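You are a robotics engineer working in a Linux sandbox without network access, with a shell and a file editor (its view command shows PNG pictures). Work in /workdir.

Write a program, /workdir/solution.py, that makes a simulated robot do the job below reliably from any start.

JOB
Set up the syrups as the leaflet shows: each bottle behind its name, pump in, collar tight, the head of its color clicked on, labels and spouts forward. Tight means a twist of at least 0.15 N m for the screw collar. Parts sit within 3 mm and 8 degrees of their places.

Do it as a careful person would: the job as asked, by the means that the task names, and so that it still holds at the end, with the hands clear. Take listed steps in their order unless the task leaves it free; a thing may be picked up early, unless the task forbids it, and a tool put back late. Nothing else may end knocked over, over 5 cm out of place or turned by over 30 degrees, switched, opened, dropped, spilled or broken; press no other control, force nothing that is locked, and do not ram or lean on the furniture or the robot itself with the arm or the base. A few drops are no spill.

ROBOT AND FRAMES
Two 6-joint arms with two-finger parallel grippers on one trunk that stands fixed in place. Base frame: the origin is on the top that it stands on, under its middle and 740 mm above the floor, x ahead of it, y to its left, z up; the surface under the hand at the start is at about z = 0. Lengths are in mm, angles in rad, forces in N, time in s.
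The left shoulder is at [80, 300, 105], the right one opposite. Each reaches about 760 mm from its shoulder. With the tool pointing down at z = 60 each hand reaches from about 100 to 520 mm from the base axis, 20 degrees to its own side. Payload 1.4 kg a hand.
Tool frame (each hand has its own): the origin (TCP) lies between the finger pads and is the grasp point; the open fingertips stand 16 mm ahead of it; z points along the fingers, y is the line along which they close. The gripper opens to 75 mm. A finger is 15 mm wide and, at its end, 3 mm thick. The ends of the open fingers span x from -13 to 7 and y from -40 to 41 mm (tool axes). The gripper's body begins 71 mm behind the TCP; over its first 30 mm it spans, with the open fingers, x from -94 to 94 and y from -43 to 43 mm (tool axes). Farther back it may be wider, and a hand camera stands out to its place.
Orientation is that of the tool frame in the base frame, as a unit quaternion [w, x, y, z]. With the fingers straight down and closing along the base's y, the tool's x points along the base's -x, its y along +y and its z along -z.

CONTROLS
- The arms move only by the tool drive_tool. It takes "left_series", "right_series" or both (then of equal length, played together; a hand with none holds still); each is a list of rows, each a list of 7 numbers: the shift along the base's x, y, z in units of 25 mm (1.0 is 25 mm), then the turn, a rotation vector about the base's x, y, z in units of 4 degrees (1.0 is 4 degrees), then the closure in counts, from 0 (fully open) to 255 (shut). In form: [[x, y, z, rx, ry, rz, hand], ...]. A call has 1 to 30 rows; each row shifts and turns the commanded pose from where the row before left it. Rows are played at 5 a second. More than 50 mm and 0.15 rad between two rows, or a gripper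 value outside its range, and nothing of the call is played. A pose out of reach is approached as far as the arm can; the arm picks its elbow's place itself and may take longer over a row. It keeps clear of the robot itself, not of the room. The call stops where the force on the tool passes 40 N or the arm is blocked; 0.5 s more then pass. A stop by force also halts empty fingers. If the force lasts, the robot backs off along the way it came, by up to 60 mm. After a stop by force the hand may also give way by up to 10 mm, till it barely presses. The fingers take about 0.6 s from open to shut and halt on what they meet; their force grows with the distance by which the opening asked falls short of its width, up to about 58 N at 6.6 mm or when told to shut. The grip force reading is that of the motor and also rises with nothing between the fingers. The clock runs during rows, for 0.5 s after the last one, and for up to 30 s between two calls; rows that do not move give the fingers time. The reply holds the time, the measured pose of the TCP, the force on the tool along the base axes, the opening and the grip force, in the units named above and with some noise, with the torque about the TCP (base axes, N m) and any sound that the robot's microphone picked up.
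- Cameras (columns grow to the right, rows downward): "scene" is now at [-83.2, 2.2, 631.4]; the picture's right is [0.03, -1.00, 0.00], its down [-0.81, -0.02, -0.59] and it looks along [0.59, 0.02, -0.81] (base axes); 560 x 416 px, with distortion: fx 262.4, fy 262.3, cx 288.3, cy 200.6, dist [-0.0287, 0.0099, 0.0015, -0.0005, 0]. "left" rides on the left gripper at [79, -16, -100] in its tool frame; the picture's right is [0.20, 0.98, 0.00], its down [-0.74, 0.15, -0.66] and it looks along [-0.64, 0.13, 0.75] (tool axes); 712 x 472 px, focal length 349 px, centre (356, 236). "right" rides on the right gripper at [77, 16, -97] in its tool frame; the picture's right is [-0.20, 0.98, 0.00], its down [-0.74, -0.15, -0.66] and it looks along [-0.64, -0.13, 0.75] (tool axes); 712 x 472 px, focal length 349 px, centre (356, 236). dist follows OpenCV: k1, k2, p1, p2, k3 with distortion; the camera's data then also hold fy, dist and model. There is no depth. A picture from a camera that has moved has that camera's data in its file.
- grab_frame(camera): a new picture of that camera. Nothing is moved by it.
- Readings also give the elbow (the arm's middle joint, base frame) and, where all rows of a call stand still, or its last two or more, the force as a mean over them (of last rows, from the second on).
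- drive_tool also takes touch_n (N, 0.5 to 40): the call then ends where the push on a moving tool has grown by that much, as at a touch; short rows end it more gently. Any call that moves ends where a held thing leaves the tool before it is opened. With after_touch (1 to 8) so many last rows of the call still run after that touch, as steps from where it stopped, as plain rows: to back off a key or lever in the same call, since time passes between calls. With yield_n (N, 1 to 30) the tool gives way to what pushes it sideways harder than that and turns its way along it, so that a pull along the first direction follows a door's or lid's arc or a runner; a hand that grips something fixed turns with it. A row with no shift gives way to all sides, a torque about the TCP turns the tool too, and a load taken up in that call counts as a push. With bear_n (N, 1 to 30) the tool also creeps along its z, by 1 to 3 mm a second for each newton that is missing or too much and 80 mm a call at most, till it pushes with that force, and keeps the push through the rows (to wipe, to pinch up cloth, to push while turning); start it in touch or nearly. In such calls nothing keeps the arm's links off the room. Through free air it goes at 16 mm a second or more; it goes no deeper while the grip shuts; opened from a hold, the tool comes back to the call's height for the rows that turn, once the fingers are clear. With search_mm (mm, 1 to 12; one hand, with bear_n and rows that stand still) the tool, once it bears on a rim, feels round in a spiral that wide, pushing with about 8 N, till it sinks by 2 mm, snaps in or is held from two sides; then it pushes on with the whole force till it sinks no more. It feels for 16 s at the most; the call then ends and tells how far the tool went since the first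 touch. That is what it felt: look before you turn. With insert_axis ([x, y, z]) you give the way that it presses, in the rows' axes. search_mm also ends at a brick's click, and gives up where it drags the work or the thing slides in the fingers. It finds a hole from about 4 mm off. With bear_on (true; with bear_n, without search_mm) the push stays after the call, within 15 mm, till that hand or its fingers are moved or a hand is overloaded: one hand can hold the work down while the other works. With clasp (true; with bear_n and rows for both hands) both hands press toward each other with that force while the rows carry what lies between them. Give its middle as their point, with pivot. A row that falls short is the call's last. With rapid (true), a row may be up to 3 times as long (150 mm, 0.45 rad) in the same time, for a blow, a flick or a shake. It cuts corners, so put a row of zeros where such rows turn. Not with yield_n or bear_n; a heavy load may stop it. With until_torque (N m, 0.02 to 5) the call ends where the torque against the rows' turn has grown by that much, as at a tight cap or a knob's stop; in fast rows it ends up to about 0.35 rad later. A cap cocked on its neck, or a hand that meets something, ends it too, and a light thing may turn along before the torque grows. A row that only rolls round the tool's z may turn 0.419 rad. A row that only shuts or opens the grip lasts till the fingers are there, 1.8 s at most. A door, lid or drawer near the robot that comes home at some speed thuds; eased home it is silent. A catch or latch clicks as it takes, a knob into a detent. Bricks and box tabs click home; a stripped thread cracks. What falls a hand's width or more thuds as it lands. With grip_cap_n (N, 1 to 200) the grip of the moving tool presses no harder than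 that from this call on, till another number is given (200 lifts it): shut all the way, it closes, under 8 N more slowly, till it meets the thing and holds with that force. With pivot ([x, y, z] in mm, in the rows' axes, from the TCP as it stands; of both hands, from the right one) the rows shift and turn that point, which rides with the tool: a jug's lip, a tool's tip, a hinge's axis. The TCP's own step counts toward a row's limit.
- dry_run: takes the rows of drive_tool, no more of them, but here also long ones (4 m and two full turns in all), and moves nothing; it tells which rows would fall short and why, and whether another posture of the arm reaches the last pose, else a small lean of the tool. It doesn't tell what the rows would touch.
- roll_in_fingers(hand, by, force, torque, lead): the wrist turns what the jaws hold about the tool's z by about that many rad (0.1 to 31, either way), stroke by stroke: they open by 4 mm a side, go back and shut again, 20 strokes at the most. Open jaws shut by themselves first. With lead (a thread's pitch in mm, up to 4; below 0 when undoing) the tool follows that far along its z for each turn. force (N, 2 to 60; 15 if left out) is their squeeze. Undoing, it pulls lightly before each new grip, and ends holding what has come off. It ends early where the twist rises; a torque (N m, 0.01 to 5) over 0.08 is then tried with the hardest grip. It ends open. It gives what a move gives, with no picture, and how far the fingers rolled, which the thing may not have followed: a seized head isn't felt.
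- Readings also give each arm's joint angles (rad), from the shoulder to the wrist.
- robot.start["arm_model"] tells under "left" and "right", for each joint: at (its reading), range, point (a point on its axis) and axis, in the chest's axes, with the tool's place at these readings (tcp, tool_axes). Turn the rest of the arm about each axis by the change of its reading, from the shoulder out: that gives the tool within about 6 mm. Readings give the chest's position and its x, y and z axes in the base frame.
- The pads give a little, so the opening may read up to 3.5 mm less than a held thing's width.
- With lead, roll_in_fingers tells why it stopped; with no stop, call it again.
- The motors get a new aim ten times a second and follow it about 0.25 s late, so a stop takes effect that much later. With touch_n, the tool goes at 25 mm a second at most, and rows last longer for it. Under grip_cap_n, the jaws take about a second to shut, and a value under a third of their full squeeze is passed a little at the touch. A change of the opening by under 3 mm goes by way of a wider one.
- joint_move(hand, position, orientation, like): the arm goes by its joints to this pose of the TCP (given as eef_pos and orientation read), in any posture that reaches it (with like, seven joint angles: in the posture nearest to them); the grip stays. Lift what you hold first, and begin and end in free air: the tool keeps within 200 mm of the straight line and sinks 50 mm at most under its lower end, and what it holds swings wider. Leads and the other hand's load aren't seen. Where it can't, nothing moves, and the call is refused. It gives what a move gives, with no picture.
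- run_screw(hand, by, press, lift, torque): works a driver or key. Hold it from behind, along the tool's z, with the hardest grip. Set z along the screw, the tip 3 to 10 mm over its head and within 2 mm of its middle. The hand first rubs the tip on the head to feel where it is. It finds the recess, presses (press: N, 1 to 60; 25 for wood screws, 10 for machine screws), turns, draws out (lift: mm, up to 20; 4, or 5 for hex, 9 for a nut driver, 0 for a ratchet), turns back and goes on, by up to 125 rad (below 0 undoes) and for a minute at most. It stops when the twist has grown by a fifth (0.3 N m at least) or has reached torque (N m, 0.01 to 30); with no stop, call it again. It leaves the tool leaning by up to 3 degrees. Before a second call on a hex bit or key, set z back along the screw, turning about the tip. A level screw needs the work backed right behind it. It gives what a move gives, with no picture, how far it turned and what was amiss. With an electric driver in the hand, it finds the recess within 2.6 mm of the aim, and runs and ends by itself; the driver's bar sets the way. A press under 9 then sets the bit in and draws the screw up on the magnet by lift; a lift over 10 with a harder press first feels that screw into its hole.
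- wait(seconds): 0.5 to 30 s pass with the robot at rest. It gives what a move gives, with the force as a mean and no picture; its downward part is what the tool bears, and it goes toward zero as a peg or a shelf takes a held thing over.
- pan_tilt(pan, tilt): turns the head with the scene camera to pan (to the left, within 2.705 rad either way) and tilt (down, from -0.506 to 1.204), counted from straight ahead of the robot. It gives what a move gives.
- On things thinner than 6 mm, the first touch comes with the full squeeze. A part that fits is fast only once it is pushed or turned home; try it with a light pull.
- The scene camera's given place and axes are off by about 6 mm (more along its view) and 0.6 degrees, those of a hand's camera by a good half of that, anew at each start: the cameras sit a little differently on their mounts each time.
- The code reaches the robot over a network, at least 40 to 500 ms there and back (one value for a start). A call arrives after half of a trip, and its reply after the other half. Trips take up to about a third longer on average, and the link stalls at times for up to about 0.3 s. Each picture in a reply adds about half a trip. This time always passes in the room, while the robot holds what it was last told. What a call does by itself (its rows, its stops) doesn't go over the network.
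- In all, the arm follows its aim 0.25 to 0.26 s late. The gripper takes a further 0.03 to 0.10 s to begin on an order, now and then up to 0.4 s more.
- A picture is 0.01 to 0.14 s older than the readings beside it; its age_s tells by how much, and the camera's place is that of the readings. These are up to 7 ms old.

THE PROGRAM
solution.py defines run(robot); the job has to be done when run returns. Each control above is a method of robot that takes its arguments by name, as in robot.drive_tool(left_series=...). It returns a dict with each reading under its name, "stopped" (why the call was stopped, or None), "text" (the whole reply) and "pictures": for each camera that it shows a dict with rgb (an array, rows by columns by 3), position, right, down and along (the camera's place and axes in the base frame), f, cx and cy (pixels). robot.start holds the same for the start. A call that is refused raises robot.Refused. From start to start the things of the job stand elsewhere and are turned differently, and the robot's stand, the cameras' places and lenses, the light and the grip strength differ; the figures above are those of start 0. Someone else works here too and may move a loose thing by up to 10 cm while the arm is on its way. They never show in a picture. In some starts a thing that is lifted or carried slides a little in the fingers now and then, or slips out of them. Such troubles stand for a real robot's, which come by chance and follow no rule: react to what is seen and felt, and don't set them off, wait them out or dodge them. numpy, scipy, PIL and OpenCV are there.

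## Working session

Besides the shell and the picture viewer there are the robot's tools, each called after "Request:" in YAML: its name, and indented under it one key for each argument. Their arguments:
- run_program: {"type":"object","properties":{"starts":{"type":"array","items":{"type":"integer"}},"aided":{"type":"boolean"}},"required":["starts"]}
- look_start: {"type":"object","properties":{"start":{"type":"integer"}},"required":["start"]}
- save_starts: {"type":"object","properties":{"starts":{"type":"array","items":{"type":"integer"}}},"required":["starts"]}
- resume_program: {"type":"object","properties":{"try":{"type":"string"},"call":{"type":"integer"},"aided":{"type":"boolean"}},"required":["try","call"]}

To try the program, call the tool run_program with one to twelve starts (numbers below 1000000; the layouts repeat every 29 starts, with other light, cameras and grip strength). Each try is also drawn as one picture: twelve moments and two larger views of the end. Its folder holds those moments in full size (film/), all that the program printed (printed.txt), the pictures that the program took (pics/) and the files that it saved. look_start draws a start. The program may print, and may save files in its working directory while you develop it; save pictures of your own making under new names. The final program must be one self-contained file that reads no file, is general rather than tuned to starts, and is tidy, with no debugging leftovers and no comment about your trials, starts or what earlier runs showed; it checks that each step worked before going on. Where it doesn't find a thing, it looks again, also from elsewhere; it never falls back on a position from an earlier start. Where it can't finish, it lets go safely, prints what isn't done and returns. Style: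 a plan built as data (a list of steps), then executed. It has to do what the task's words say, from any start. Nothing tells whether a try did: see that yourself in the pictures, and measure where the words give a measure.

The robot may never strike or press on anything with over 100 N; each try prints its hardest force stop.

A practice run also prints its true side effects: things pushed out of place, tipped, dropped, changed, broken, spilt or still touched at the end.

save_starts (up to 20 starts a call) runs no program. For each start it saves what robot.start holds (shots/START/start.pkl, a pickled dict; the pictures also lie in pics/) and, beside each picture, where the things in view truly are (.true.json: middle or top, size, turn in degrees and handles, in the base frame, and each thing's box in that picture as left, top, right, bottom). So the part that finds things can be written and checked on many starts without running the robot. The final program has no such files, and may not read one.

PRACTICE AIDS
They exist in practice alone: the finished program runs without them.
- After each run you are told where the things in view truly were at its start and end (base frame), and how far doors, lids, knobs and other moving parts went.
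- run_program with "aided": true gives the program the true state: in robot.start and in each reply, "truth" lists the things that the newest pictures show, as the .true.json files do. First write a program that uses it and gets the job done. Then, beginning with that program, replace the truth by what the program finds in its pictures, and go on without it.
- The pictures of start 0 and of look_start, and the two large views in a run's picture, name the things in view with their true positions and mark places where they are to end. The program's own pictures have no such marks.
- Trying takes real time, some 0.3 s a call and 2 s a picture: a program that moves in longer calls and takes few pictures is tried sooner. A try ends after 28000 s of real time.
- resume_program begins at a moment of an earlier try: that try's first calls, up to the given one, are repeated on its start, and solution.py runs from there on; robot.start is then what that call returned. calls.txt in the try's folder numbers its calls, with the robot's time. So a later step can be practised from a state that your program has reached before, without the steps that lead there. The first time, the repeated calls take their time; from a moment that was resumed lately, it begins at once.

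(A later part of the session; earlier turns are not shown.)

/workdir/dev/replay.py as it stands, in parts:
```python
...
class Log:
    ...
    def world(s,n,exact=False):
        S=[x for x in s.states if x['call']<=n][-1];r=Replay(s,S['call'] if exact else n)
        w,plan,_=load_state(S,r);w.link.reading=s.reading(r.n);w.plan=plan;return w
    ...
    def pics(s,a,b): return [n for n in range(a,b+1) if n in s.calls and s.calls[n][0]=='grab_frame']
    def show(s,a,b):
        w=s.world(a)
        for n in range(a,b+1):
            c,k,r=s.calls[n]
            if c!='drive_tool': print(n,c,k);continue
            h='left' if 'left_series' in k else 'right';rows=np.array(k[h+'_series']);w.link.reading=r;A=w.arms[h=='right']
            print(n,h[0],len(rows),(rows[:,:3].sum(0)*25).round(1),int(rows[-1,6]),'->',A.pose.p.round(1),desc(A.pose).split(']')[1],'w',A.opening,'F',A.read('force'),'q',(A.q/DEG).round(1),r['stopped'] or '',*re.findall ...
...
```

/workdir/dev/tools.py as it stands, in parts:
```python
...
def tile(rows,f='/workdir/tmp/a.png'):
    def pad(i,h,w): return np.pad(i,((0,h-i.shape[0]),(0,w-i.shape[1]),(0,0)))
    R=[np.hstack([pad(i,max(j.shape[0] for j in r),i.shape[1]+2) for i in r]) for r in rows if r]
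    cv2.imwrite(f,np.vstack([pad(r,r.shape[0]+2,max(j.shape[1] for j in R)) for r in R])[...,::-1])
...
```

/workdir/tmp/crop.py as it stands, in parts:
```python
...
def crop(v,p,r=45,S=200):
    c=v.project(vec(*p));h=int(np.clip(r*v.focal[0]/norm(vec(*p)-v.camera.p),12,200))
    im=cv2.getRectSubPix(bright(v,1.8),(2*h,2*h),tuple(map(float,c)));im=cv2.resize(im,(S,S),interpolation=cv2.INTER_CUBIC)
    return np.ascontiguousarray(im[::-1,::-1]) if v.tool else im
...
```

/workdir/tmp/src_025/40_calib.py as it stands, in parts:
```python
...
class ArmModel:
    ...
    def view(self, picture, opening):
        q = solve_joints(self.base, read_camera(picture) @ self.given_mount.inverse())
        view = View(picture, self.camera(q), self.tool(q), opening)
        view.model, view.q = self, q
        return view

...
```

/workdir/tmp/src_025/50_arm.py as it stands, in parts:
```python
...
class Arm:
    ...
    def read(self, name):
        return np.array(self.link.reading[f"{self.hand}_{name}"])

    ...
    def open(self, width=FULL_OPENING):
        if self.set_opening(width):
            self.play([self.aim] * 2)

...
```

```bash
cd /workdir; for s in 2 7 14 21; do echo == $s; grep -E "RESULT|Could not|lost|moved|shifted" runs/027_start$s/out.txt | cut -c1-170 | head -30; done; cat dev/o.sh; cat dev/full.py | head -120
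```

```text
== 2
Could not drop pump 1: dropped on purpose.
Could not recover: the pump is nowhere to be seen.
The thing is lost
Could not drop collar 0: dropped on purpose.
Could not fix collar 0: the grip was lost.
RESULT collar [err [-1.8 12.6  0. ] tilt 0.0/0.0 yaw 0/172]
Could not drop head 1: dropped on purpose.
Could not fix head 1: the right arm was stopped: something holds the hand back.
The lavender head has been moved.
Could not fix head 1: things have been moved.
Could not fix head 1: the lavender head is not where it should be.
Could not drop collar 2: dropped on purpose.
Could not fix collar 2: the collar is not where it should be.
Could not fix collar 2: the collar lies the other way round.
Could not fix collar 2: the collar is not where it should be.
Could not drop head 3: the left arm has no free way.
RESULT lavender head [err [ 2.8 10.   0.3] tilt 0.0/0.0 yaw -105/-105]
== 7
Could not drop pump 1: dropped on purpose.
Could not fix pump 1: the pump is not where it should be.
Could not fix pump 1: the pump is not where it should be.
RESULT pump [err [   0.8    1.2 -139. ] tilt 0.0/1.0 yaw -50/-131]
Could not drop collar 0: dropped on purpose.
The lemon head has been moved.
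Could not fix collar 0: things have been moved.
Could not fix collar 0: the collar is not where it should be.
Could not fix collar 0: the collar is not where it should be.
Could not drop head 1: dropped on purpose.
RESULT raspberry head [err [ 2.9 -2.  -3.6] tilt 0.0/84.0 yaw 67/-24]
The lavender head has been moved.
Could not drop collar 2: things have been moved.
RESULT collar [err [-0.5  1.1  0. ] tilt 0.0/0.0 yaw 0/5]
Could not drop head 3: dropped on purpose.
Could not recover: the lavender head is nowhere to be seen.
The thing is lost
== 14
Could not drop pump 1: dropped on purpose.
Could not fix pump 1: the pump is not where it should be.
The stand has shifted.
RESULT pump [err [   2.7   -5.8 -135. ] tilt 0.0/0.0 yaw 30/-15]
Could not drop collar 0: dropped on purpose.
RESULT collar [err [ 5.1 -3.6  0. ] tilt 0.0/0.0 yaw 0/74]
Could not drop head 1: dropped on purpose.
Could not fix head 1: the right arm was stopped: something holds the hand back.
RESULT raspberry head [err [  91.2 -210.    95.9] tilt 37.3/0.0 yaw 141/44]
Could not drop collar 2: dropped on purpose.
The stand has shifted.
RESULT collar [err [ 2.5 -3.4  0. ] tilt 0.0/0.0 yaw -0/102]
The lemon head has been moved.
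Could not drop head 3: things have been moved.
RESULT lavender head [err [ 8.3 -1.6  0. ] tilt 0.0/0.0 yaw -64/-66]
The stand has shifted.
== 21
Could not drop pump 1: dropped on purpose.
Could not fix pump 1: the pump is not where it should be.
Could not fix pump 1: the pump is not where it should be.
Could not recover: the pump is nowhere to be seen.
The thing is lost
Could not drop collar 0: dropped on purpose.
RESULT collar [err [-9.4  0.6  0. ] tilt 0.0/0.0 yaw -0/44]
The raspberry head has been moved.
Could not drop head 1: things have been moved.
RESULT raspberry head [err [-8.7 -3.1  0. ] tilt 0.0/0.0 yaw -17/-29]
Could not drop collar 2: dropped on purpose.
RESULT collar [err [-9.5  0.2  0. ] tilt 0.0/0.0 yaw -0/107]
Could not drop head 3: dropped on purpose.
Could not fix head 3: the right arm was stopped: something holds the hand back.
Could not fix head 3: the lavender head is not where it should be.
RESULT lavender head [err [-8.3  0.7 -1.1] tilt 0.0/0.0 yaw 179/179]
#!/bin/bash
# o.sh RUN FROM TO
awk -v a=$2 -v b=$3 '{n=($1==">>"||$1=="#")?$2:$1; if(n~/^[0-9]+$/)c=n; if(c>=a&&c<=b)print}' /workdir/runs/$1/out.txt | sed 's/  */ /g; s/\[ /[/g; s/ \]/]/g; s/\[-\?0\. -\?0\. -\?0\.\] //; s/\.\([] ]\)/\1/g; s/ tilt 0.0\/0.0//' | cut -c1-190
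import base64,zlib
RESUME=None;T0=time.time();WALL=11000
def P_(p): return (p.p,p.R)
def dump_state(w,plan):
    T=w.things
    return dict(call=SPY.n,start={k:v for k,v in START.items() if k not in('truth','pictures')},pics={c:dict(p,rgb=None) for c,p in START['pictures'].items()},
      arms=[dict(errors=a.model.errors.copy(),load=a.model.load,closure=a.closure,order=P_(a.order),aimed=a.aimed,drag=a.drag) for a in w.arms],
      things=[dict({k:v for k,v in t.__dict__.items() if k not in('shape','host','local')},local=P_(t.local),host=None if t.host is None else (T+w.arms).index(t.host)) for t in T],
      cam=P_(w.head_camera_error),unseen=[(P_(b.pose),b.half) for b in w.unseen],plan=[(s.stage,s.text,s.tries) for s in plan])
def load_state(S,robot):
    st=dict(S['start'],pictures={c:dict(p,rgb=np.zeros((472,712,3),np.uint8)) for c,p in S['pics'].items()});robot.start=st
    w=World(robot)
    for a,d in zip(w.arms,S['arms']):
        a.model.errors=d['errors'].copy();a.model.load=d['load'];a.closure=d['closure'];a.order=Pose(*d['order']);a.aimed=d['aimed'];a.drag=d['drag']
        w.open_views[a]=a.model.view(st['pictures'][a.hand],75)
    for d in S['things']:
        k,f=d['kind'],d['flavour'];sh=globals()[k+'_shape']
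        t=Thing(k,sh(f) if f else sh(d['names']) if k=='rack' else sh,f);t.__dict__.update(d);t.local=Pose(*d['local']);w.things.append(t)
    for t in w.things: t.host=None if t.host is None else (w.things+w.arms)[t.host]
    w.head_camera_error=Pose(*S['cam']);w.unseen=[Block(Pose(*p),h) for p,h in S['unseen']]
    steps={(s.stage,s.text):s for s in make_plan()};plan=[]
    for a,b,c in S['plan']:
        if (a,b) in steps: steps[a,b].tries=c;plan.append(steps[a,b])
    return w,plan,st
def desc(p): return '%s h%.0f t%.0f'%(p.p.round(),wrap(bearing(p.R[:,1])-np.pi/2)/DEG,np.arccos(-p.R[2,2])/DEG)
def G_(a,b): g=a.gap_to(b);return '%s %s'%(g[:3].round(1),(g[3:]/DEG).round(1))
MID={'bottle':(0,0,77.5),'pump':(0,0,85),'collar':(0,0,10),'head':(-14,0,12)}
def true_(t,pose=None):
    pose=pose or t.pose
    if t.kind not in MID: return ''
    c=pose(MID[t.kind]);C=[u for r in SPY.truths[-2:] for u in r if u['name'].endswith(t.kind)]
    if not C: return ''
    u=min(C,key=lambda u:norm(c-u['centre']))
    return '[err %s tilt %.1f/%.1f yaw %.0f/%.0f]'%((c-u['centre']).round(1),pose.lean/DEG,u.get('tilt',0),pose.yaw/DEG,wrap((u['yaw']+90)*DEG)/DEG)
def instrument():
    g=globals()
    def hook(owner,name):
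        def deco(f):
            old=g[name] if owner is None else getattr(owner,name)
            def new(*a,**k): return f(old,*a,**k)
            if owner is None: g[name]=new
            else: setattr(owner,name,new)
        return deco
    def say(*a): print('   ',SPY.n,*a)
    @hook(None,'attempt')
    def _(old,*a):
        t=old(*a)
        if t and not isinstance(t,Failure): traceback.print_exception(t,file=sys.stdout)
        return t
    @hook(World,'hunt')
    def _(old,w,t):
        say('hunt',t,t.pose.p.round());r=old(w,t);say('found',t,t.host and str(t.host),t.pose.p.round(),true_(t));return r
    @hook(World,'lying_places')
    def _(old,w,t,rests,v,wi):
        r=list(old(w,t,rests,v,wi))
        if rests: say('lying',len(v),wi,*['%.2f l%.0f d%.0f %s'%(s,q.lean/DEG,bearing(q.R[:,2])/DEG,q.p.round()) for s,q in sorted(r,key=lambda e:-e[0])[:3]])
        return r
    @hook(None,'best_release')
    def _(old,w,a,t):
        r=old(w,a,t);say('release',r and (desc(r),round((r@t.local).lean/DEG)));return r
    @hook(None,'confirm')
    def _(old,w,t,v):
        b=t.pose;r=old(w,t,v);say('confirm',t,G_(b,r),true_(t,r));return r
    @hook(None,'close_on')
    def _(old,w,a,t,h,*x):
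        say('close_on',t,a.hand,desc(t.pose@h));r=old(w,a,t,h,*x);say('closed',a.opening,G_(t.pose@h,a.pose));return r
    @hook(None,'measure_hold')
    def _(old,w,a,t,v):
        b=t.pose;r=old(w,a,t,v);say('hold',t,G_(b,t.pose),'pres',[np.round(presence(t.shape,t.pose,[x],w.solids([t])),2).tolist() for x in v],true_(t));return r
    @hook(None,'measure_site')
    def _(old,w,s,v):
        r=old(w,s,v);say('site',G_(s.pose,r),true_(s.host,s.host.pose.shifted(r.p-s.pose.p)));return r
    @hook(None,'lower')
    def _(old,a,t,goal):
        say('lower from',G_(goal,t.pose),a.hand,desc(a.pose));r=old(a,t,goal);say('lowered %.1f'%r,G_(goal,t.pose),'lag',G_(a.aim,a.pose),a.read('force'));return r
    @hook(None,'press_home')
    def _(old,a,tool,s):
        r=old(a,tool,s);say('pressed',r,G_(tool,a.pose),'lag',G_(a.aim,a.pose),a.read('force'));return r
    @hook(None,'swing')
    def _(old,a,*x,**k):
        r=old(a,*x,**k);say('swing',a.hand,desc(a.pose),'w',a.opening,'lag',G_(a.aim,a.pose),a.read('force'),a.read('ft_torque').tolist());return r
    @hook(None,'height_over_seat')
    def _(old,w,p,v):
        r=old(w,p,v);say('over seat',p,round(r,1),true_(p));return r
    @hook(None,'plan_twist')
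    def _(old,*x):
        r=old(*x);say('twist plan',r and (r[0].hand,desc(r[1]),round(r[2]/DEG),desc(r[3])));return r
    @hook(World,'find_front')
    def _(old,w,t,v):
        r=old(w,t,v)
        if t.kind in('head','bottle'): say('front',t,round(t.pose.yaw/DEG,1),'doubt',round(r/DEG),true_(t))
        return r
    @hook(World,'aim_camera')
    def _(old,w,a,marks,s,liked,*r):
        ok=old(w,a,marks,s,liked,*r);c=a.pose@a.model.mount();d=marks.mean(0)-c.p
        say('aim',a.hand,ok,'dist %.0f off %.0f elev %.0f'%(norm(d),abs(wrap(bearing(d)-np.array(liked))).min()/DEG,np.arcsin(-d[2]/norm(d))/DEG));return ok
    @hook(World,'survey')
    def _(old,w):
        r=old(w)
        for t in w.things: say(t,t.pose.p.round(1),round(t.pose.yaw/DEG,1),true_(t))
        return r
    @hook(None,'execute')
    def _(old,w,plan):
        for s in plan:
            def act(w,s=s,do=s.action):
                s.tries-=1;SPY.put(('state',{},dump_state(w,[s]+plan)));s.tries+=1
                print('>>',SPY.n,'t=%.0f cpu=%.0f wall=%.0f'%(w.link.reading['clock'],time.process_time(),time.time()-T0),s.text)
                if time.time()-T0>WALL or abs(T0-BUILT)<20000 and time.time()>BUILT+WALL+1500: raise RuntimeError('wall clock cap')
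                return do(w)
            s.action=act
        return old(w,plan)
run0=run
def run(robot):
    global SPY,START,make_plan
    out=sys.stdout;sys.stdout=open("out.txt","w",buffering=1);np.set_printoptions(suppress=True,linewidth=200,precision=1)
    print('began',round(T0-BUILT));SPY=Spy(robot);START=robot.start;instrument()
    try:
        if RESUME:
            S=pickle.loads(zlib.decompress(base64.b64decode(RESUME)));w,plan,START=load_state(S,SPY);SPY.n=S['call'];w.link.call('wait',seconds=.5)
            w.survey=lambda:None;make_plan=lambda:plan[:STEPS];globals()['World']=lambda r:w
```

```bash
cd /workdir; grep -n ">>" runs/027_start2/out.txt | cut -c1-90 | head -30; bash dev/o.sh 027_start2 100 500 | grep -v -E " aim | front " | cut -c1-165 | head -95
```

```text
29:>> 63 t=131 cpu=96 wall=335 stand the lemon bottle behind its name
43:>> 108 t=230 cpu=103 wall=425 drop pump 1
56:>> 189 t=448 cpu=540 wall=1259 fix pump 1
59:>> 189 t=448 cpu=540 wall=1259 drop collar 0
75:>> 219 t=551 cpu=554 wall=1367 fix collar 0
108:>> 290 t=738 cpu=586 wall=1594 fix collar 0
112:>> 293 t=744 cpu=587 wall=1600 drop head 1
130:>> 321 t=832 cpu=618 wall=1711 fix head 1
134:>> 329 t=858 cpu=620 wall=1735 fix head 1
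138:>> 332 t=864 cpu=621 wall=1741 fix head 1
153:>> 357 t=947 cpu=653 wall=1859 drop collar 2
169:>> 389 t=1029 cpu=669 wall=1954 fix collar 2
181:>> 400 t=1068 cpu=688 wall=2007 fix collar 2
183:>> 404 t=1084 cpu=689 wall=2021 fix collar 2
196:>> 417 t=1124 cpu=708 wall=2074 drop head 3
199:>> 419 t=1134 cpu=708 wall=2083 fix head 3
 103 lowered 0.1 [5 -1.6 0.1] [-0.5 -1.1 -0.1] lag [-2.1 -1.3 -0.5] [-0.8 0.5 -0.1] [-1.7 -2 2.2]
 108 confirm lemon bottle [1.7 1 1.4] [err [0.7 10.6 0.9] yaw 30/30]
Done: stand the lemon bottle behind its name.
>> 108 t=230 cpu=103 wall=425 drop pump 1
 108 close_on pump right [440 -261 155] h3 t48
 111 confirm pump [-0.1 -1.6 0] [0 0 -0.2] [err [3.8 9.3 0] yaw 3/2]
 114 confirm pump [0.5 0.3 0.1] [0 0 -0.1] [err [4.3 9.6 0.1] yaw 2/2]
 116 closed 12.0 [0.9 -0.5 -0.1] [-0 0.3 0]
 # 120 ['heard: thud']
Could not drop pump 1: dropped on purpose.
 124 hunt pump [237 62 149]
 132 lying 4 160 0.35 l93 d-51 [213 87 20] 0.31 l85 d-50 [213 84 3] 0.21 l93 d132 [283 4 19]
 189 lying 31 None 0.38 l85 d-45 [204 91 4] 0.37 l93 d-46 [206 91 19] 0.27 l85 d-45 [186 109 2]
Could not recover: the pump is nowhere to be seen.
>> 189 t=448 cpu=540 wall=1259 fix pump 1
The thing is lost
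Done: fix pump 1.
>> 189 t=448 cpu=540 wall=1259 drop collar 0
 189 close_on collar right [211 -241 22] h70 t39
 192 confirm collar [1.4 1.9 0.2] [err [4.5 11.4 0.2] yaw 0/28]
 196 confirm collar [0.4 -0.4 0.8] [err [4.9 11 0.8] yaw 0/28]
 198 closed 34.0 [0.1 -0.4 0.6] [0.1 -0.1 -0]
 # 201 ['heard: thud']
Could not drop collar 0: dropped on purpose.
 205 hunt collar [243 156 198]
 212 lying 4 160 0.56 l90 d-104 [128 70 15] 0.55 l90 d95 [197 -16 18] 0.32 l90 d174 [201 111 17]
 219 lying 3 45 0.54 l0 d0 [126 65 2] 0.44 l90 d-69 [122 75 12] 0.17 l90 d-180 [171 53 17]
 219 found collar None [126 65 22] [err [1.1 8.2 1.6] tilt 180.0/180.0 yaw 180/43]
>> 219 t=551 cpu=554 wall=1367 fix collar 0
 219 close_on collar right [125 56 19] h80 t45
 223 confirm collar [0.1 1.6 -0.2] [err [1.2 9.8 1.4] tilt 180.0/180.0 yaw 180/43]
 225 confirm collar [1.4 1.6 -0.3] [err [2.6 9.8 1.3] tilt 180.0/180.0 yaw 180/43]
 228 closed 34.6 [1.6 2.1 -0.2] [0.1 0 -0]
 229 release ('[250 -280 30] h-90 t40', 95)
 232 lower from [0.1 0.8 14.1] [0 0.1 -0.3] right [250 -279 44] h-90 t40
 240 lowered -2.7 [-0.1 1.7 -2.7] [0.8 0.1 -0.3] lag [-0 2.6 4.7] [1.3 0 -0.4] [1.7 -5.5 6]
 243 hunt collar [250 -282 20]
 251 lying 4 160 0.74 l90 d-87 [247 -260 19] 0.30 l90 d-121 [285 -110 18] 0.26 l90 d133 [317 -230 17]
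 259 lying 3 45 0.78 l90 d-90 [249 -261 18] 0.71 l0 d0 [249 -269 7]
 259 found collar None [249 -281 18] [err [3.2 8.5 1.2] tilt 90.0/90.0 yaw 90/-91]
 259 close_on collar left [249 -266 22] h-90 t45
 264 confirm collar [0.4 0.9 0.2] [0 -0 -0.1] [err [3.6 9.3 1.4] tilt 90.0/90.0 yaw 89/-91]
 267 confirm collar [-1.3 1.4 1.1] [0 0 -1] [err [2 9.9 2.3] tilt 90.0/90.0 yaw 89/-91]
 271 closed 34.1 [-1.9 1.7 0] [0.3 0.4 -0.7]
 272 release ('[330 480 20] h150 t35', 10)
 # 275 ['stopped in row 13 (left hand): the held thing left the tool; the commanded pose is now the measured one']
Could not fix collar 0: the grip was lost.
 278 hunt collar [329 479 34]
 284 lying 4 160 0.74 l90 d-143 [338 467 17]
 290 lying 3 45 0.67 l0 d0 [337 465 -0] 0.47 l90 d-46 [329 471 13]
 290 found collar None [337 465 -0] [err [-1.4 11.2 -0.2] yaw 0/172]
>> 290 t=738 cpu=586 wall=1594 fix collar 0
 293 confirm collar [-0.4 1.4 0] [err [-1.8 12.6 -0.2] yaw 0/172]
RESULT collar [err [-1.8 12.6 0] yaw 0/172]
Done: fix collar 0.
>> 293 t=744 cpu=587 wall=1600 drop head 1
 293 close_on raspberry head left [188 285 22] h60 t31
 296 confirm raspberry head [0.8 1.4 0.5] [0 0 -0.3] [err [-0.2 11 0.5] yaw -120/-121]
 299 confirm raspberry head [0.7 -0.7 0.7] [0 0 -0.1] [err [0.5 10.3 0.7] yaw -121/-121]
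 300 closed 24.4 [0.4 0.8 0.9] [-0 -0.5 0.2]
 # 303 ['heard: thud']
Could not drop head 1: dropped on purpose.
 307 hunt raspberry head [237 79 201]
 314 lying 4 160 0.69 l180 d-31 [181 171 25] 0.29 l85 d84 [178 158 10] 0.27 l85 d-26 [172 180 11]
 321 lying 3 45 0.72 l180 d-31 [181 170 25] 0.47 l0 d0 [181 171 -0] 0.41 l85 d-106 [185 180 9]
 321 found raspberry head None [181 170 25] [err [0.3 8.4 1] tilt 180.0/180.0 yaw 149/-32]
>> 321 t=832 cpu=618 wall=1711 fix head 1
 321 close_on raspberry head right [179 166 28] h59 t40
 326 confirm raspberry head [-1.6 1.1 -0.3] [err [-1.3 9.5 0.7] tilt 180.0/180.0 yaw 149/-32]
Could not fix head 1: the right arm was stopped: something holds the hand back.
>> 329 t=858 cpu=620 wall=1735 fix head 1
 329 close_on raspberry head right [180 167 29] h59 t25
The lavender head has been moved.
Could not fix head 1: things have been moved.
>> 332 t=864 cpu=621 wall=1741 fix head 1
 332 close_on lavender head left [203 163 22] h-29 t15
 337 confirm lavender head [-0.5 0 -0.1] [err [-8.9 -7.3 -0.1] tilt 0.0/180.0 yaw -39/-24]
Could not fix head 1: the lavender head is not where it should be.
 342 hunt lavender head [205 162 0]
 350 lying 4 160 0.48 l85 d-111 [211 171 14] 0.44 l180 d-109 [204 161 26] 0.25 l85 d-179 [216 188 11]
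 357 lying 3 45 0.47 l180 d-85 [204 163 27] 0.44 l85 d-100 [206 175 14]
 357 found lavender head None [204 163 27] [err [13.9 -10.2 2.9] tilt 180.0/0.0 yaw 95/-24]
>> 357 t=947 cpu=653 wall=1859 drop collar 2
 357 close_on collar left [203 -152 22] h-70 t39
 360 confirm collar [-0.6 -2 0.4] [err [2 7.4 0.4] yaw 0/22]
 364 confirm collar [0.7 0.2 1] [err [2.7 7.5 1] yaw 0/22]
 368 closed 34.3 [0.3 0.1 1.3] [-0.4 0.2 0.1]
 # 371 ['heard: thud']
Could not drop collar 2: dropped on purpose.
 375 hunt collar [254 181 202]
 382 lying 4 160 0.48 l90 d71 [197 230 14] 0.32 l90 d-132 [388 154 17] 0.26 l90 d-96 [387 242 17]
 389 lying 3 45 0.57 l0 d0 [206 240 1] 0.47 l90 d92 [205 234 15] 0.25 l0 d0 [181 198 0]
 389 found collar None [206 240 21] [err [0.5 9.2 1.2] tilt 180.0/180.0 yaw -180/172]
>> 389 t=1029 cpu=669 wall=1954 fix collar 2
 389 close_on collar left [205 245 21] h100 t35
```

```bash
cd /workdir; cat dev/replay.py | head -60; cat tmp/crop.py | head -30; cat tmp/tp.py | head -30
```

```text
exec(open('/workdir/dev/tools.py').read());exec(open('/workdir/dev/full.py').read())
class Log:
    "calls numbered as in calls.txt"
    def __init__(s,run):
        L=load(run);s.start=L[0][2];s.states=[r for n,k,r in L if n=='state'];C=[e for e in L[1:] if e[0]!='state']
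        first=[i for i,e in enumerate(L) if e[0]=='state'];s.off=s.states[0]['call']-(first[0]-1) if first else 0
        s.calls={i+1+s.off:e for i,e in enumerate(C)}
    def reading(s,n): return next(s.calls[i][2] for i in range(n,0,-1) if 'clock' in s.calls[i][2])
    def world(s,n,exact=False):
        S=[x for x in s.states if x['call']<=n][-1];r=Replay(s,S['call'] if exact else n)
        w,plan,_=load_state(S,r);w.link.reading=s.reading(r.n);w.plan=plan;return w
    def view(s,w,n):
        w.link.robot.n=n-1;w.link.reading=s.reading(n);c=s.calls[n][1]['camera']
        v=w.overview() if c=='scene' else w.look(w.arms[c=='right']);v.truth=s.calls[n][2].get('truth');v.n=n;v.cam=c;return v
    def pics(s,a,b): return [n for n in range(a,b+1) if n in s.calls and s.calls[n][0]=='grab_frame']
    def show(s,a,b):
        w=s.world(a)
        for n in range(a,b+1):
            c,k,r=s.calls[n]
            if c!='drive_tool': print(n,c,k);continue
            h='left' if 'left_series' in k else 'right';rows=np.array(k[h+'_series']);w.link.reading=r;A=w.arms[h=='right']
            print(n,h[0],len(rows),(rows[:,:3].sum(0)*25).round(1),int(rows[-1,6]),'->',A.pose.p.round(1),desc(A.pose).split(']')[1],'w',A.opening,'F',A.read('force'),'q',(A.q/DEG).round(1),r['stopped'] or '',*re.findall('heard.*',r['text']))
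class Replay:
    class Refused(Exception): pass
    def __init__(s,log,n): s.log=log;s.n=n;s.truths=[]
    def __getattr__(s,name):
        def f(**k):
            s.n+=1;c,kk,r=s.log.calls[s.n]
            if c!=name or k.get('camera')!=kk.get('camera'): raise RuntimeError(f'diverged at {s.n}: {name} vs {c}')
            if c=='grab_frame' and r.get('truth'): s.truths=s.truths[-3:]+[r['truth']]
            return fat(r)
        return f
exec(open('/workdir/dev/replay.py').read())
def crop(v,p,r=45,S=200):
    c=v.project(vec(*p));h=int(np.clip(r*v.focal[0]/norm(vec(*p)-v.camera.p),12,200))
    im=cv2.getRectSubPix(bright(v,1.8),(2*h,2*h),tuple(map(float,c)));im=cv2.resize(im,(S,S),interpolation=cv2.INTER_CUBIC)
    return np.ascontiguousarray(im[::-1,::-1]) if v.tool else im
if __name__=='__main__':
    L=Log('025_start120');w=L.world(616);rows=[[crop(L.view(w,n),(376,-110,10),32) for n in L.pics(610,624)[1:]]+[crop(L.view(w,n),(258,-235,10),32) for n in (599,601)]];L.show(606,606)
    for run in ('024_start10','024_start18','024_start23','024_start62'):
        L=Log(run);N=max(L.calls);w=L.world(N);P=L.pics(N-130,N);seen={}
        for n in P:
            for t in L.calls[n][2].get('truth') or []:
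                if t.get('tilt',0)>20 and t['centre'][2]<20: seen.setdefault((tuple(np.round(t['centre'])),t['tilt'],t['yaw']),[]).append(n);tt=t
        for k,ns in seen.items():
            V=sorted([L.view(w,n) for n in ns],key=lambda v:norm(v.camera.p-k[0])+1e3*(not v.shows(v.project(vec(*k[0])))));print(run,k,[v.n for v in V[:4]])
            if len(rows[-1])>5: rows.append([])
            rows[-1]+=[crop(v,k[0]) for v in V[:4]]
    print(tt);tile(rows)
exec(open('/workdir/tmp/crop.py').read().split("if __name__")[0])
rows=[]
for run in sys.argv[2:]:
    L=Log(run)
    for l in open(f'/workdir/runs/{run}/out.txt'):
        m=re.match(r'\s+(\d+) hunt (.*) \[(.*)\]',l)
        if not m or 'bottle' in m[2]: continue
        n=int(m[1]);p=np.array(m[3].split(),float);w=L.world(n)
        C=[t for t in w.things if str(t)==m[2]]
        if not C: continue
        t=min(C,key=lambda t:norm(t.pose.p-p));t.site=Site(None,standing(*p))
        V=[L.view(w,k) for k in L.pics(n+1,n+60)[:4]];t0=time.time();S=w.solids([t])
        up=[(presence(outline_of(t),q,V,S)[0],q) for q in (w.places_of(t,V,160,least=.1) if t.kind!='pump' else [])][:1]
        tp=list(w.toppled_places(t,V,160))
        U=[u for v in V for u in (v.truth or []) if u['name'].endswith(t.kind)]
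        b=max(up+tp,key=lambda e:e[0],default=None)
        u=min(U,key=lambda u:norm(b[1](MID[t.kind])-u['centre'])) if U and b else {}
        print(run,n,t,'up',[(round(s,2),q.p.round()[:2].tolist()) for s,q in up],'top',[(round(float(s),2),round(q.lean/DEG),round(bearing(q.R[:,2])/DEG)) for s,q in tp],b and b[1](MID[t.kind]).round(),'| true',u.get('centre'),u.get('tilt'),'%.0fs'%(time.time()-t0),flush=True)
        if b and b[1].lean>1: rows.append([overlay(v,[(t.shape,b[1])],S=2 if t.kind!='pump' else 1,crop=(60,50) if t.kind!='pump' else (120,100)) for v in V[1:]])
if rows: tile([sum(rows[i:i+2],[]) for i in range(0,len(rows),2)],'/workdir/tmp/%s.png'%sys.argv[1])
```

```bash
cd /workdir; F='grep -v -E " aim | front |lower from|closed|^Done"'; bash dev/o.sh 027_start2 389 417 | grep -v -E " aim | front |lower from|closed|^Done" | cut -c1-150 | head -16; echo ==7; bash dev/o.sh 027_start7 115 500 | grep -v -E " aim | front |lower from|closed|^Done| hold | site " | cut -c1-150 | head -75
```

```text
 389 lying 3 45 0.57 l0 d0 [206 240 1] 0.47 l90 d92 [205 234 15] 0.25 l0 d0 [181 198 0]
 389 found collar None [206 240 21] [err [0.5 9.2 1.2] tilt 180.0/180.0 yaw -180/172]
>> 389 t=1029 cpu=669 wall=1954 fix collar 2
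 389 close_on collar left [205 245 21] h100 t35
Could not fix collar 2: the collar is not where it should be.
 393 hunt collar [206 240 21]
 399 lying 4 160 0.47 l90 d85 [194 178 18] 0.37 l90 d141 [213 239 18] 0.31 l90 d-12 [184 119 17]
 400 lying 0 45
 400 found collar None [204 243 0] [err [-0.9 11.7 0] tilt 0.0/180.0 yaw -180/172]
>> 400 t=1068 cpu=688 wall=2007 fix collar 2
Could not fix collar 2: the collar lies the other way round.
>> 404 t=1084 cpu=689 wall=2021 fix collar 2
 404 close_on collar left [205 247 21] h100 t35
 406 confirm collar [2 1.1 0] [err [3.1 11 0.1] tilt 180.0/180.0 yaw 0/172]
Could not fix collar 2: the collar is not where it should be.
 410 hunt collar [206 241 20]
==7
 115 confirm pump [0.7 2 -0.2] [0 0 0.2] [err [-0.2 2.1 -0.2] yaw -2/-3]
 # 123 ['heard: thud']
Could not drop pump 1: dropped on purpose.
 127 hunt pump [283 -206 150]
 135 lying 4 160 0.41 l93 d-121 [204 -190 19] 0.29 l85 d54 [146 -313 2] 0.27 l85 d49 [127 -327 2]
 136 lying 0 130
 136 found pump None [204 -190 19] [err [-2.5 7 4.9] tilt 93.0/85.0 yaw 59/-151]
>> 136 t=347 cpu=157 wall=605 fix pump 1
 137 close_on pump left [175 -238 21] h-121 t35
 142 confirm pump [2.1 1.5 -0.7] [0 -0 -0.9] [err [-1.5 9.1 4.2] tilt 93.0/85.0 yaw 58/-151]
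Could not fix pump 1: the pump is not where it should be.
 153 hunt pump [204 -190 19]
 160 lying 4 160 0.59 l85 d-121 [201 -198 4] 0.51 l93 d61 [84 -426 18] 0.48 l85 d75 [111 -441 2]
 165 lying 3 130 0.86 l85 d-122 [204 -195 3] 0.73 l93 d-117 [195 -189 20] 0.43 l85 d-116 [215 -164 3]
 165 found pump None [204 -195 3] [err [2.1 2.6 -0.4] tilt 85.3/85.0 yaw -122/-150]
>> 165 t=438 cpu=225 wall=763 fix pump 1
 166 close_on pump left [178 -238 20] h-122 t35
 171 confirm pump [-2.1 0 0.1] [0 0 -0.1] [err [-0.1 2.7 -0.2] tilt 85.3/85.0 yaw -122/-150]
Could not fix pump 1: the pump is not where it should be.
 177 hunt pump [204 -195 3]
 184 lying 4 160 0.60 l85 d-121 [200 -198 5] 0.50 l85 d75 [113 -431 3] 0.46 l93 d-107 [169 -226 18]
 189 lying 3 130 0.61 l93 d-117 [199 -184 20] 0.42 l85 d-115 [214 -165 3] 0.36 l93 d-110 [206 -157 20]
 189 found pump None [199 -184 20] [err [2 10.2 5.1] tilt 93.0/85.0 yaw 63/-148]
>> 189 t=544 cpu=297 wall=986 fix pump 1
 190 close_on pump left [157 -266 19] h-117 t45
 195 confirm pump [0.6 -0.6 -0] [-0 0 -0.8] [err [1.5 10.2 5.1] tilt 93.0/85.0 yaw 62/-148]
 199 release ('[290 320 23] h60 t45', 93)
 211 lowered -6.2 [0 1.4 -6.2] [0.6 -0.2 -0.1] lag [0.9 1.5 3.1] [0.7 -0.5 0] [-4.7 -5.7 18.2]
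 214 hunt pump [245 242 18]
 221 lying 4 160 0.67 l85 d58 [245 251 5] 0.59 l93 d54 [239 256 20] 0.46 l93 d-122 [365 445 21]
 228 lying 3 130 0.69 l85 d58 [245 251 4] 0.44 l93 d-123 [367 443 21] 0.38 l85 d55 [224 222 2]
 228 found pump None [245 251 4] [err [0.2 1.7 1.2] tilt 85.3/85.0 yaw 58/31]
 228 close_on pump left [321 372 22] h58 t15
 231 confirm pump [-0.5 -0.5 -0.1] [-0 0 0.3] [err [-0.8 1.4 1.1] tilt 85.3/85.0 yaw 58/31]
 293 lowered 0.9 [2.8 -4 0.9] [-0.9 -0.7 0.2] lag [1.8 -2.7 6.4] [-1.3 -1 0.3] [-0.1 -0.9 3.2]
RESULT pump [err [0.8 1.2 -139] tilt 0.0/1.0 yaw -50/-131]
>> 296 t=838 cpu=406 wall=1460 drop collar 0
 296 close_on collar right [351 -303 22] h0 t31
 299 confirm collar [-0.1 -1.7 -0.2] [err [-0.7 -0.8 -0.2] yaw 0/20]
 302 confirm collar [0.9 1.8 0.1] [err [0.2 1 0.1] yaw 0/20]
 # 308 ['heard: thud']
Could not drop collar 0: dropped on purpose.
 312 hunt collar [292 -20 202]
 320 lying 4 160 0.31 l90 d12 [236 -184 18] 0.28 l90 d-132 [291 -135 15] 0.25 l90 d-84 [276 -48 18]
 327 lying 3 45 0.51 l0 d0 [307 -122 1] 0.40 l90 d88 [306 -132 13]
 327 found collar None [307 -122 21] [err [-0.1 1.2 0.8] tilt 180.0/180.0 yaw -180/-180]
>> 327 t=923 cpu=421 wall=1557 fix collar 0
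 327 close_on collar left [297 -122 19] h0 t45
The lemon head has been moved.
Could not fix collar 0: things have been moved.
>> 333 t=944 cpu=422 wall=1575 fix collar 0
 333 close_on collar left [297 -122 19] h0 t45
 334 confirm collar [-0.7 -0.1 -0] [err [-0.8 1.1 0.8] tilt 180.0/180.0 yaw 180/-180]
Could not fix collar 0: the collar is not where it should be.
 338 hunt collar [307 -122 21]
 345 lying 4 160 0.57 l90 d21 [237 -259 18] 0.40 l90 d39 [296 -129 17] 0.36 l90 d-73 [283 47 18]
 353 lying 3 45 0.51 l0 d0 [307 -122 1] 0.40 l90 d83 [305 -133 14]
 353 found collar None [307 -122 21] [err [-0.2 1.3 0.9] tilt 180.0/180.0 yaw -180/-180]
>> 353 t=997 cpu=436 wall=1637 fix collar 0
 353 close_on collar left [297 -122 19] h0 t45
 358 confirm collar [-0.4 0.1 -0.1] [err [-0.5 1.4 0.8] tilt 180.0/180.0 yaw -180/-180]
Could not fix collar 0: the collar is not where it should be.
 362 hunt collar [307 -122 21]
 369 lying 4 160 0.40 l90 d38 [296 -129 17]
 376 lying 3 45 0.51 l0 d0 [307 -122 1] 0.41 l90 d80 [305 -134 14]
 376 found collar None [307 -122 21] [err [0 1.4 0.8] tilt 180.0/180.0 yaw -180/-180]
>> 376 t=1067 cpu=450 wall=1712 drop head 1
 376 close_on raspberry head left [264 31 22] h0 t39
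 379 confirm raspberry head [0.3 -1 0.7] [0 0 -0.6] [err [0.3 0.7 0.7] yaw -0/0]
 381 confirm raspberry head [1.2 0.7 0.3] [0 0 -0.5] [err [1.4 1.5 0.3] yaw -1/0]
 # 388 ['heard: thud']
Could not drop head 1: dropped on purpose.
 392 hunt raspberry head [290 11 200]
 399 lying 4 160 0.50 l180 d-32 [290 -89 24] 0.43 l85 d155 [300 -93 12] 0.35 l180 d55 [265 -107 24]
 406 lying 3 45 0.55 l0 d0 [288 -88 0] 0.54 l85 d-44 [280 -80 11] 0.53 l180 d-151 [289 -89 25]
```

```bash
cd /workdir; for s in 14 21; do echo == $s; grep -n -E ">> .*(drop|fix)" runs/027_start$s/out.txt | sed 's/t=.*wall=[0-9]*//' | cut -d: -f2 | xargs | cut -c1-600; done; bash dev/o.sh 027_start14 110 160 | grep -v -E " aim | front |lower from|closed|^Done| hold | site " | cut -c1-150 | head -20;  echo; bash dev/o.sh 027_start21 110 270 | grep -v -E " aim | front |lower from|closed|^Done| hold | site " | cut -c1-150 | head -25; for s in 14 21; do grep -B4 -A12 "holds the hand" runs/027_start$s/out.txt | grep -v -E " aim | front |lower from|closed|^Done| hold | site " | sed 's/  */ /g' | cut -c1-150 | head -16; done
```

```text
== 14
>> 108 drop pump 1 >> 138 fix pump 1 >> 167 fix pump 1 >> 262 drop collar 0 >> 291 fix collar 0 >> 371 drop head 1 >> 401 fix head 1 >> 414 fix head 1 >> 414 drop collar 2 >> 439 fix collar 2 >> 444 drop head 3 >> 448 fix head 3
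== 21
>> 110 drop pump 1 >> 207 fix pump 1 >> 230 fix pump 1 >> 303 fix pump 1 >> 303 drop collar 0 >> 334 fix collar 0 >> 418 drop head 1 >> 422 fix head 1 >> 422 drop collar 2 >> 450 fix collar 2 >> 530 drop head 3 >> 558 fix head 3 >> 614 fix head 3 >> 626 fix head 3
 111 confirm pump [-1.1 -1.3 0.5] [0 0 0.1] [err [0.3 -7.8 0.5] yaw -12/-12]
 113 confirm pump [1.1 0.5 0.2] [0 0 -0.4] [err [1.3 -7.3 0.2] yaw -13/-12]
 # 119 ['heard: thud']
 # 120 ['heard: thud']
Could not drop pump 1: dropped on purpose.
 123 hunt pump [290 12 149]
 131 lying 4 160 0.58 l85 d75 [282 -24 3] 0.46 l93 d69 [268 -23 20] 0.28 l85 d-119 [371 200 4]
 138 lying 3 130 0.80 l85 d75 [280 -22 4] 0.61 l93 d70 [273 -14 18] 0.34 l93 d-106 [302 74 18]
 138 found pump None [280 -22 4] [err [3.3 -5.5 1.3] tilt 85.3/85.0 yaw 75/71]
>> 138 t=328 cpu=175 wall=620 fix pump 1
 139 close_on pump left [307 82 20] h75 t10
 142 confirm pump [1.3 1.4 -0] [-0 0 -0.1] [err [4.7 -4.2 1.3] tilt 85.3/85.0 yaw 75/71]
Could not fix pump 1: the pump is not where it should be.
 153 hunt pump [280 -22 4]
The stand has shifted.
 160 lying 4 160 0.61 l85 d76 [285 -21 3] 0.40 l93 d-105 [338 190 20] 0.36 l93 d74 [275 -37 22]

 110 confirm mint bottle [0.4 0.1 1.4] [err [-9.5 0.5 0.9] yaw 0/-2]
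>> 110 t=222 cpu=101 wall=419 drop pump 1
 110 close_on pump right [470 -336 155] h3 t48
 113 confirm pump [-0.4 -1.5 0.1] [0 0 -0.1] [err [-9 -1.2 0.1] yaw 2/2]
 116 confirm pump [0.1 2.3 0.4] [0 0 0.2] [err [-8.9 1.1 0.4] yaw 3/2]
 # 123 ['heard: thud']
Could not drop pump 1: dropped on purpose.
 127 hunt pump [276 -52 150]
 135 lying 4 160 0.46 l93 d27 [234 -85 20] 0.39 l93 d-10 [223 -65 19] 0.34 l85 d24 [219 -85 3]
 142 lying 3 130 0.31 l93 d-153 [276 -63 17] 0.31 l93 d-153 [298 -51 17] 0.27 l85 d14 [103 -111 3]
 201 lying 32 None 0.47 l93 d27 [234 -85 20] 0.32 l93 d16 [209 -85 20] 0.28 l85 d19 [194 -93 5]
 207 lying 3 130 0.31 l93 d-153 [297 -52 17] 0.26 l85 d-149 [273 -58 5] 0.18 l85 d29 [156 -131 4]
 207 found pump None [234 -85 20] [err [-0.3 11.7 -14.3] tilt 93.0/71.0 yaw -153/-174]
>> 207 t=504 cpu=567 wall=1333 fix pump 1
 208 close_on pump right [284 -59 22] h27 t30
 211 confirm pump [-2.6 -1.1 -0.5] [0 -0 -1.5] [err [-2 8.6 -14.8] tilt 93.0/71.0 yaw -155/-174]
Could not fix pump 1: the pump is not where it should be.
 216 hunt pump [234 -85 20]
 223 lying 4 160 0.44 l93 d31 [243 -85 21] 0.27 l93 d116 [405 -330 20] 0.22 l93 d-150 [301 -50 19]
 230 lying 3 130 0.36 l93 d-150 [295 -56 19] 0.27 l85 d-147 [296 -48 3] 0.26 l85 d-147 [275 -61 4]
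 230 found pump None [295 -56 19] [err [-92.4 -44 -15.3] tilt 93.0/70.0 yaw 30/-171]
>> 230 t=600 cpu=628 wall=1475 fix pump 1
 231 close_on pump left [202 -109 20] h-150 t5
Could not fix pump 1: the pump is not where it should be.
 237 hunt pump [295 -56 19]
 404 confirm raspberry head [ 0.6 -1.1 -0.1] [-0. -0. 0.3] [err [ 4.1 -2.7 -8.3] tilt 85.3/85.0 yaw -102/-20]
 406 confirm raspberry head [-5.1 4.3 0.9] [-0. 0. 0.1] [err [-1.5 2.6 -7.2] tilt 85.3/85.0 yaw -102/-20]
 409 release ('[ 330. -400. 21.] h60 t35', 40)
Could not fix head 1: the right arm was stopped: something holds the hand back.
>> 414 t=1138 cpu=479 wall=1877 fix head 1
RESULT raspberry head [err [ 91.2 -210. 95.9] tilt 37.3/0.0 yaw 141/44]
>> 414 t=1138 cpu=479 wall=1877 drop collar 2
 414 close_on collar right [ 380. -253. 22.] h20 t39
 417 confirm collar [ 1.5 -0.6 0.2] [0. 0. 0.] [err [ 3.4 -5.5 0.2] tilt 0.0/0.0 yaw 0/103]
 419 confirm collar [-0. 1.6 0.3] [0. 0. 0.] [err [ 3.4 -3.9 0.3] tilt 0.0/0.0 yaw 0/103]
Could not drop collar 2: dropped on purpose.
 426 hunt collar [ 385. -251. 38.]
 599 found lavender head None [200. 284. 12.] [err [-9.2 0.5 1. ] tilt 85.3/85.0 yaw -28/40]
 599 close_on lavender head right [193. 273. 19.] h62 t45
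 604 confirm lavender head [ 2.4 0.3 -0.3] [ 0. -0. 0.6] [err [-6.8 0.7 0.7] tilt 85.3/85.0 yaw -28/40]
 609 confirm lavender head [1.4 2.1 0.2] [-0. 0. -2.] [err [-8. 3.2 1.2] tilt 85.3/85.0 yaw -30/40]
Could not fix head 3: the right arm was stopped: something holds the hand back.
>> 614 t=1605 cpu=1225 wall=3117 fix head 3
 614 close_on lavender head left [194. 274. 20.] h62 t35
Could not fix head 3: the lavender head is not where it should be.
 620 hunt lavender head [200. 284. 12.]
 626 lying 4 160 0.81 l85 d-121 [212. 307. 10.] 0.59 l180 d154 [205. 296. 23.] 0.49 l85 d61 [196. 275. 10.]
 626 lying 0 45
```

```bash
cd /workdir; cat > tmp/q1.py <<'EOF'
exec(open('/workdir/dev/replay.py').read())
for run,a,b in (('027_start7',143,150),('027_start7',172,174),('027_start14',143,150),('027_start2',324,328),('027_start21',607,612),('027_start14',409,413)):
    print(run);Log(run).show(a,b)
EOF
python tmp/q1.py 2>&1 | sed 's/  */ /g' | cut -c1-170 | head -50
```

```text
027_start7
143 l 8 [-14.8 -24.9 -48.9] 134 -> [ 180. -238.9 19.4] h-121 t35 w 36.0 F [-1.2 4.9 -0.2] q [-73.9 51.2 56.3 45.3 23.2 42.1] 
144 l 3 [-5.6 5.4 -0.2] 134 -> [ 172.8 -232.9 19.2] h-122 t35 w 36.0 F [-3.5 9.7 -1.5] q [-73.7 51.5 55.5 48. 25.5 42.8] 
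145 l 3 [ 6.7 -5.3 1.3] 134 -> [ 172.5 -232.6 18.7] h-122 t35 w 35.6 F [ 0.9 -1.5 3. ] q [-73.9 51.3 55.9 47.7 25.2 42.8] 
146 l 3 [ 4.6 -3.3 1.4] 134 -> [ 179.8 -238.1 20.3] h-121 t35 w 35.9 F [-4.1 9.9 -1.1] q [-73.7 51.1 56.2 45.8 24. 42.9] 
147 l 2 [-2.6 1.5 -0. ] 134 -> [ 178.6 -237.9 19.1] h-121 t35 w 35.9 F [ 4.7 -9.1 3.1] q [-73.9 50.4 57.9 44.3 23.7 42.8] 
148 l 2 [-3.9 3.5 -0.2] 134 -> [ 178.8 -237.8 21.4] h-121 t35 w 35.9 F [ 1. -1.7 1.1] q [-73.8 50.7 56.9 45.3 23.7 42.8] 
149 l 2 [-0.6 -1.2 -0. ] 134 -> [ 177.5 -235.2 18.8] h-121 t35 w 35.9 F [ 3. -8.7 3.6] q [-73.8 50.5 57.6 45.2 24. 42.7] 
150 l 3 [-0. 0. -0.] 255 -> [ 175.5 -237.6 20.1] h-121 t36 w 4.6 F [ 1.6 -1.3 1.9] q [-74. 50.4 57.6 44.8 24.1 42.4] 
027_start7
172 l 8 [-17.8 -23.8 -46.9] 134 -> [ 174.7 -234.1 20.4] h-121 t35 w 35.2 F [-1.5 5.5 1.6] q [-73.9 51.2 55.8 47.4 24.4 42.6] 
173 l 2 [-0.5 0.7 -1. ] 134 -> [ 175.7 -237. 19.4] h-121 t35 w 35.2 F [-3.1 10.9 -0.7] q [-73.9 52. 54.6 47.6 24.5 42.5] 
174 l 3 [-0. 0. -0.] 255 -> [ 176. -237.2 19.8] h-121 t35 w 4.6 F [ 2.7 -9.5 4.4] q [-73.8 52.1 54.3 47.8 24.5 42.5] 
027_start14
143 l 8 [ -2.6 -9.7 -53.8] 134 -> [306.6 82.2 22.6] h75 t10 w 36.0 F [0.2 1.2 3.6] q [ -28.2 11.8 118.6 48.6 10.9 -103.4] 
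144 l 2 [ 1.4 1.3 -1.3] 134 -> [306.9 82.6 21.3] h75 t11 w 36.0 F [-3.3 0.7 2.9] q [ -27.9 12.2 118.4 48.8 11.2 -103.2] 
145 l 2 [1. 0.7 0.4] 134 -> [307. 82.7 21.3] h75 t11 w 36.0 F [-6.6 2.2 0.9] q [ -27.8 12.3 118.5 48.7 11.4 -102.9] 
146 l 2 [0.6 0.6 0.1] 134 -> [307.1 82.8 21.4] h75 t11 w 36.0 F [-5.9 0.9 1.9] q [ -27.6 12.6 118.1 49.1 11.8 -102.5] 
147 l 2 [ 2.8 1. -1.7] 134 -> [307. 82.6 21.3] h75 t11 w 36.0 F [ 1. -0.3 2.6] q [ -27.7 12.5 118.2 48.9 11.5 -102.7] 
148 l 2 [ 1. 0.5 -0.6] 134 -> [306.7 82.2 21. ] h75 t10 w 36.0 F [1.1 0.3 3.7] q [ -28.1 12.3 118.3 48.8 11. -103.1] 
149 l 2 [1. 1.4 0.2] 134 -> [307.3 83. 20.8] h75 t10 w 36.0 F [ 1.6 -1.1 4.1] q [ -27.9 12.3 118.3 48.8 11. -103. ] 
150 l 3 [-0. 0. -0.] 255 -> [312.5 84.1 19.8] h75 t10 w 22.5 F [-1.9 0.6 2. ] q [ -27.9 12.3 118.4 47.8 9.9 -103.1] 
027_start2
324 r 30 [ -5.1 679.8 -162.6] 95 -> [161.7 134.3 71.2] h59 t40 w 47.1 F [0.5 0.2 3.3] q [ 80.1 14. 107.2 20.6 13.1 13.5] 
325 r 2 [0. 0. 0.] 95 -> [161.5 134.7 70.7] h59 t40 w 47.1 F [ 1.2 -1.7 1.7] q [ 80.1 14.1 107.2 20.5 13. 13.5] 
326 grab_frame {'camera': 'right'}
327 r 8 [ 15.4 33.3 -42.3] 95 -> [180.6 177.1 38.6] h58 t43 w 47.1 F [-3.4 -6.2 9.7] q [ 78.9 24. 103. 11.5 13.3 12.6] 
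328 wait {'seconds': 1.0}
027_start21
607 r 2 [-0.7 -0.2 -1.4] 95 -> [195.3 274.4 20.9] h63 t46 w 46.9 F [-0.9 0.1 9.6] q [78.1 45.2 73.5 14.8 9.6 9.6] 
608 r 2 [ 0.5 -0.6 -1.4] 95 -> [196.5 274.7 20.7] h62 t46 w 46.9 F [-0.2 -0.9 9.6] q [78. 45.3 73.6 14.5 9.5 9.6] 
609 grab_frame {'camera': 'right'}
610 r 2 [-1.6 -1.5 -1.7] 95 -> [194.1 275.8 20.6] h61 t46 w 46.9 F [-1.6 -9.7 7.3] q [78.6 45.6 72.8 15.1 11.2 10.7] 
611 r 2 [ 0.2 -0.2 -0.9] 95 -> [194.3 277.2 20.3] h60 t45 w 46.9 F [-0.7 -7.4 7.3] q [78.7 46.7 70.6 17.3 11.9 11.9] 
612 r 2 [0.5 0.3 1.2] 95 -> [195.1 276.9 20.7] h60 t45 w 47.0 F [-1.5 -6. 5.5] q [78.6 46.6 70.5 17.4 11.9 12. ] 
027_start14
409 r 7 [-0.7 -2.7 36.5] 255 -> [ 201. -106. 55.5] h168 t10 w 24.0 F [ 0.6 0.4 -2.7] q [ 60.1 -6.7 125.1 62.5 -9. -104.4] 
410 r 21 [ 133.1 -297. -9.6] 255 -> [ 330.9 -399.2 52.4] h60 t35 w 23.9 F [-5.7 0.4 0.8] q [ 3.3 23.7 106.7 67.7 29.8 -47.5] 
411 r 5 [ -2.1 -0.9 -18.6] 255 -> [ 328.7 -406. 43.7] h61 t38 w 23.5 F [0.2 0.2 8.7] q [ 3.3 25.3 108.5 65.6 32.8 -47.1] 
412 r 4 [ 1.1 7.6 -10.5] 255 -> [ 327.9 -406.5 39.3] h61 t38 w 23.5 F [-2.7 -1.8 10.2] q [ 3.3 25.7 109.2 64.6 33.1 -47. ] 
413 wait {'seconds': 1.0}
```

```bash
cd /workdir; rm -f tmp/a.png; cat > tmp/q2.py <<'EOF'
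exec(open('/workdir/tmp/crop.py').read().split("if __name__")[0])
rows=[]
def row(run,a,b,p,r,k=6):
    L=Log(run);w=L.world(a);P=L.pics(a,b)[:k];print(run,P);return [crop(L.view(w,n),p,r) for n in P]
rows.append(row('027_start7',400,406,(288,-88,12),45,3)+row('027_start14',394,406,(200,-100,12),45,3))
rows.append(row('027_start7',334,337,(307,-122,10),45,2)+row('027_start2',390,393,(206,240,10),45,1)+row('027_start2',405,409,(206,240,10),45,2)+row('027_start2',326,326,(181,170,10),60,1))
rows.append(row('027_start2',125,132,(265,25,25),130,3)+row('027_start21',136,142,(310,-55,25),130,3))
tile(rows)
EOF
python tmp/q2.py 2>&1 | head -20; bash dev/o.sh 027_start14 385 403 | grep -E "lying|found|close" | head
```

```text
027_start7 [402, 404, 406]
027_start14 [394, 397, 399]
027_start7 [334, 336]
027_start2 [392]
027_start2 [406, 408]
027_start2 [326]
027_start2 [125, 130, 131]
027_start21 [138, 140, 142]
 394 lying 4 160 0.45 l85 d-20 [204 -99 10] 0.41 l85 d4 [203 -92 6] 0.35 l180 d83 [234 -31 23]
 401 lying 3 45 0.69 l85 d-11 [200 -108 13] 0.56 l0 d0 [210 -109 4] 0.54 l85 d-11 [200 -108 13]
 401 found raspberry head None [200 -108 13] [err [3.6 -1.7 -8.2] tilt 85.3/85.0 yaw -102/-20]
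 401 close_on raspberry head right [207 -109 20] h168 t10
```

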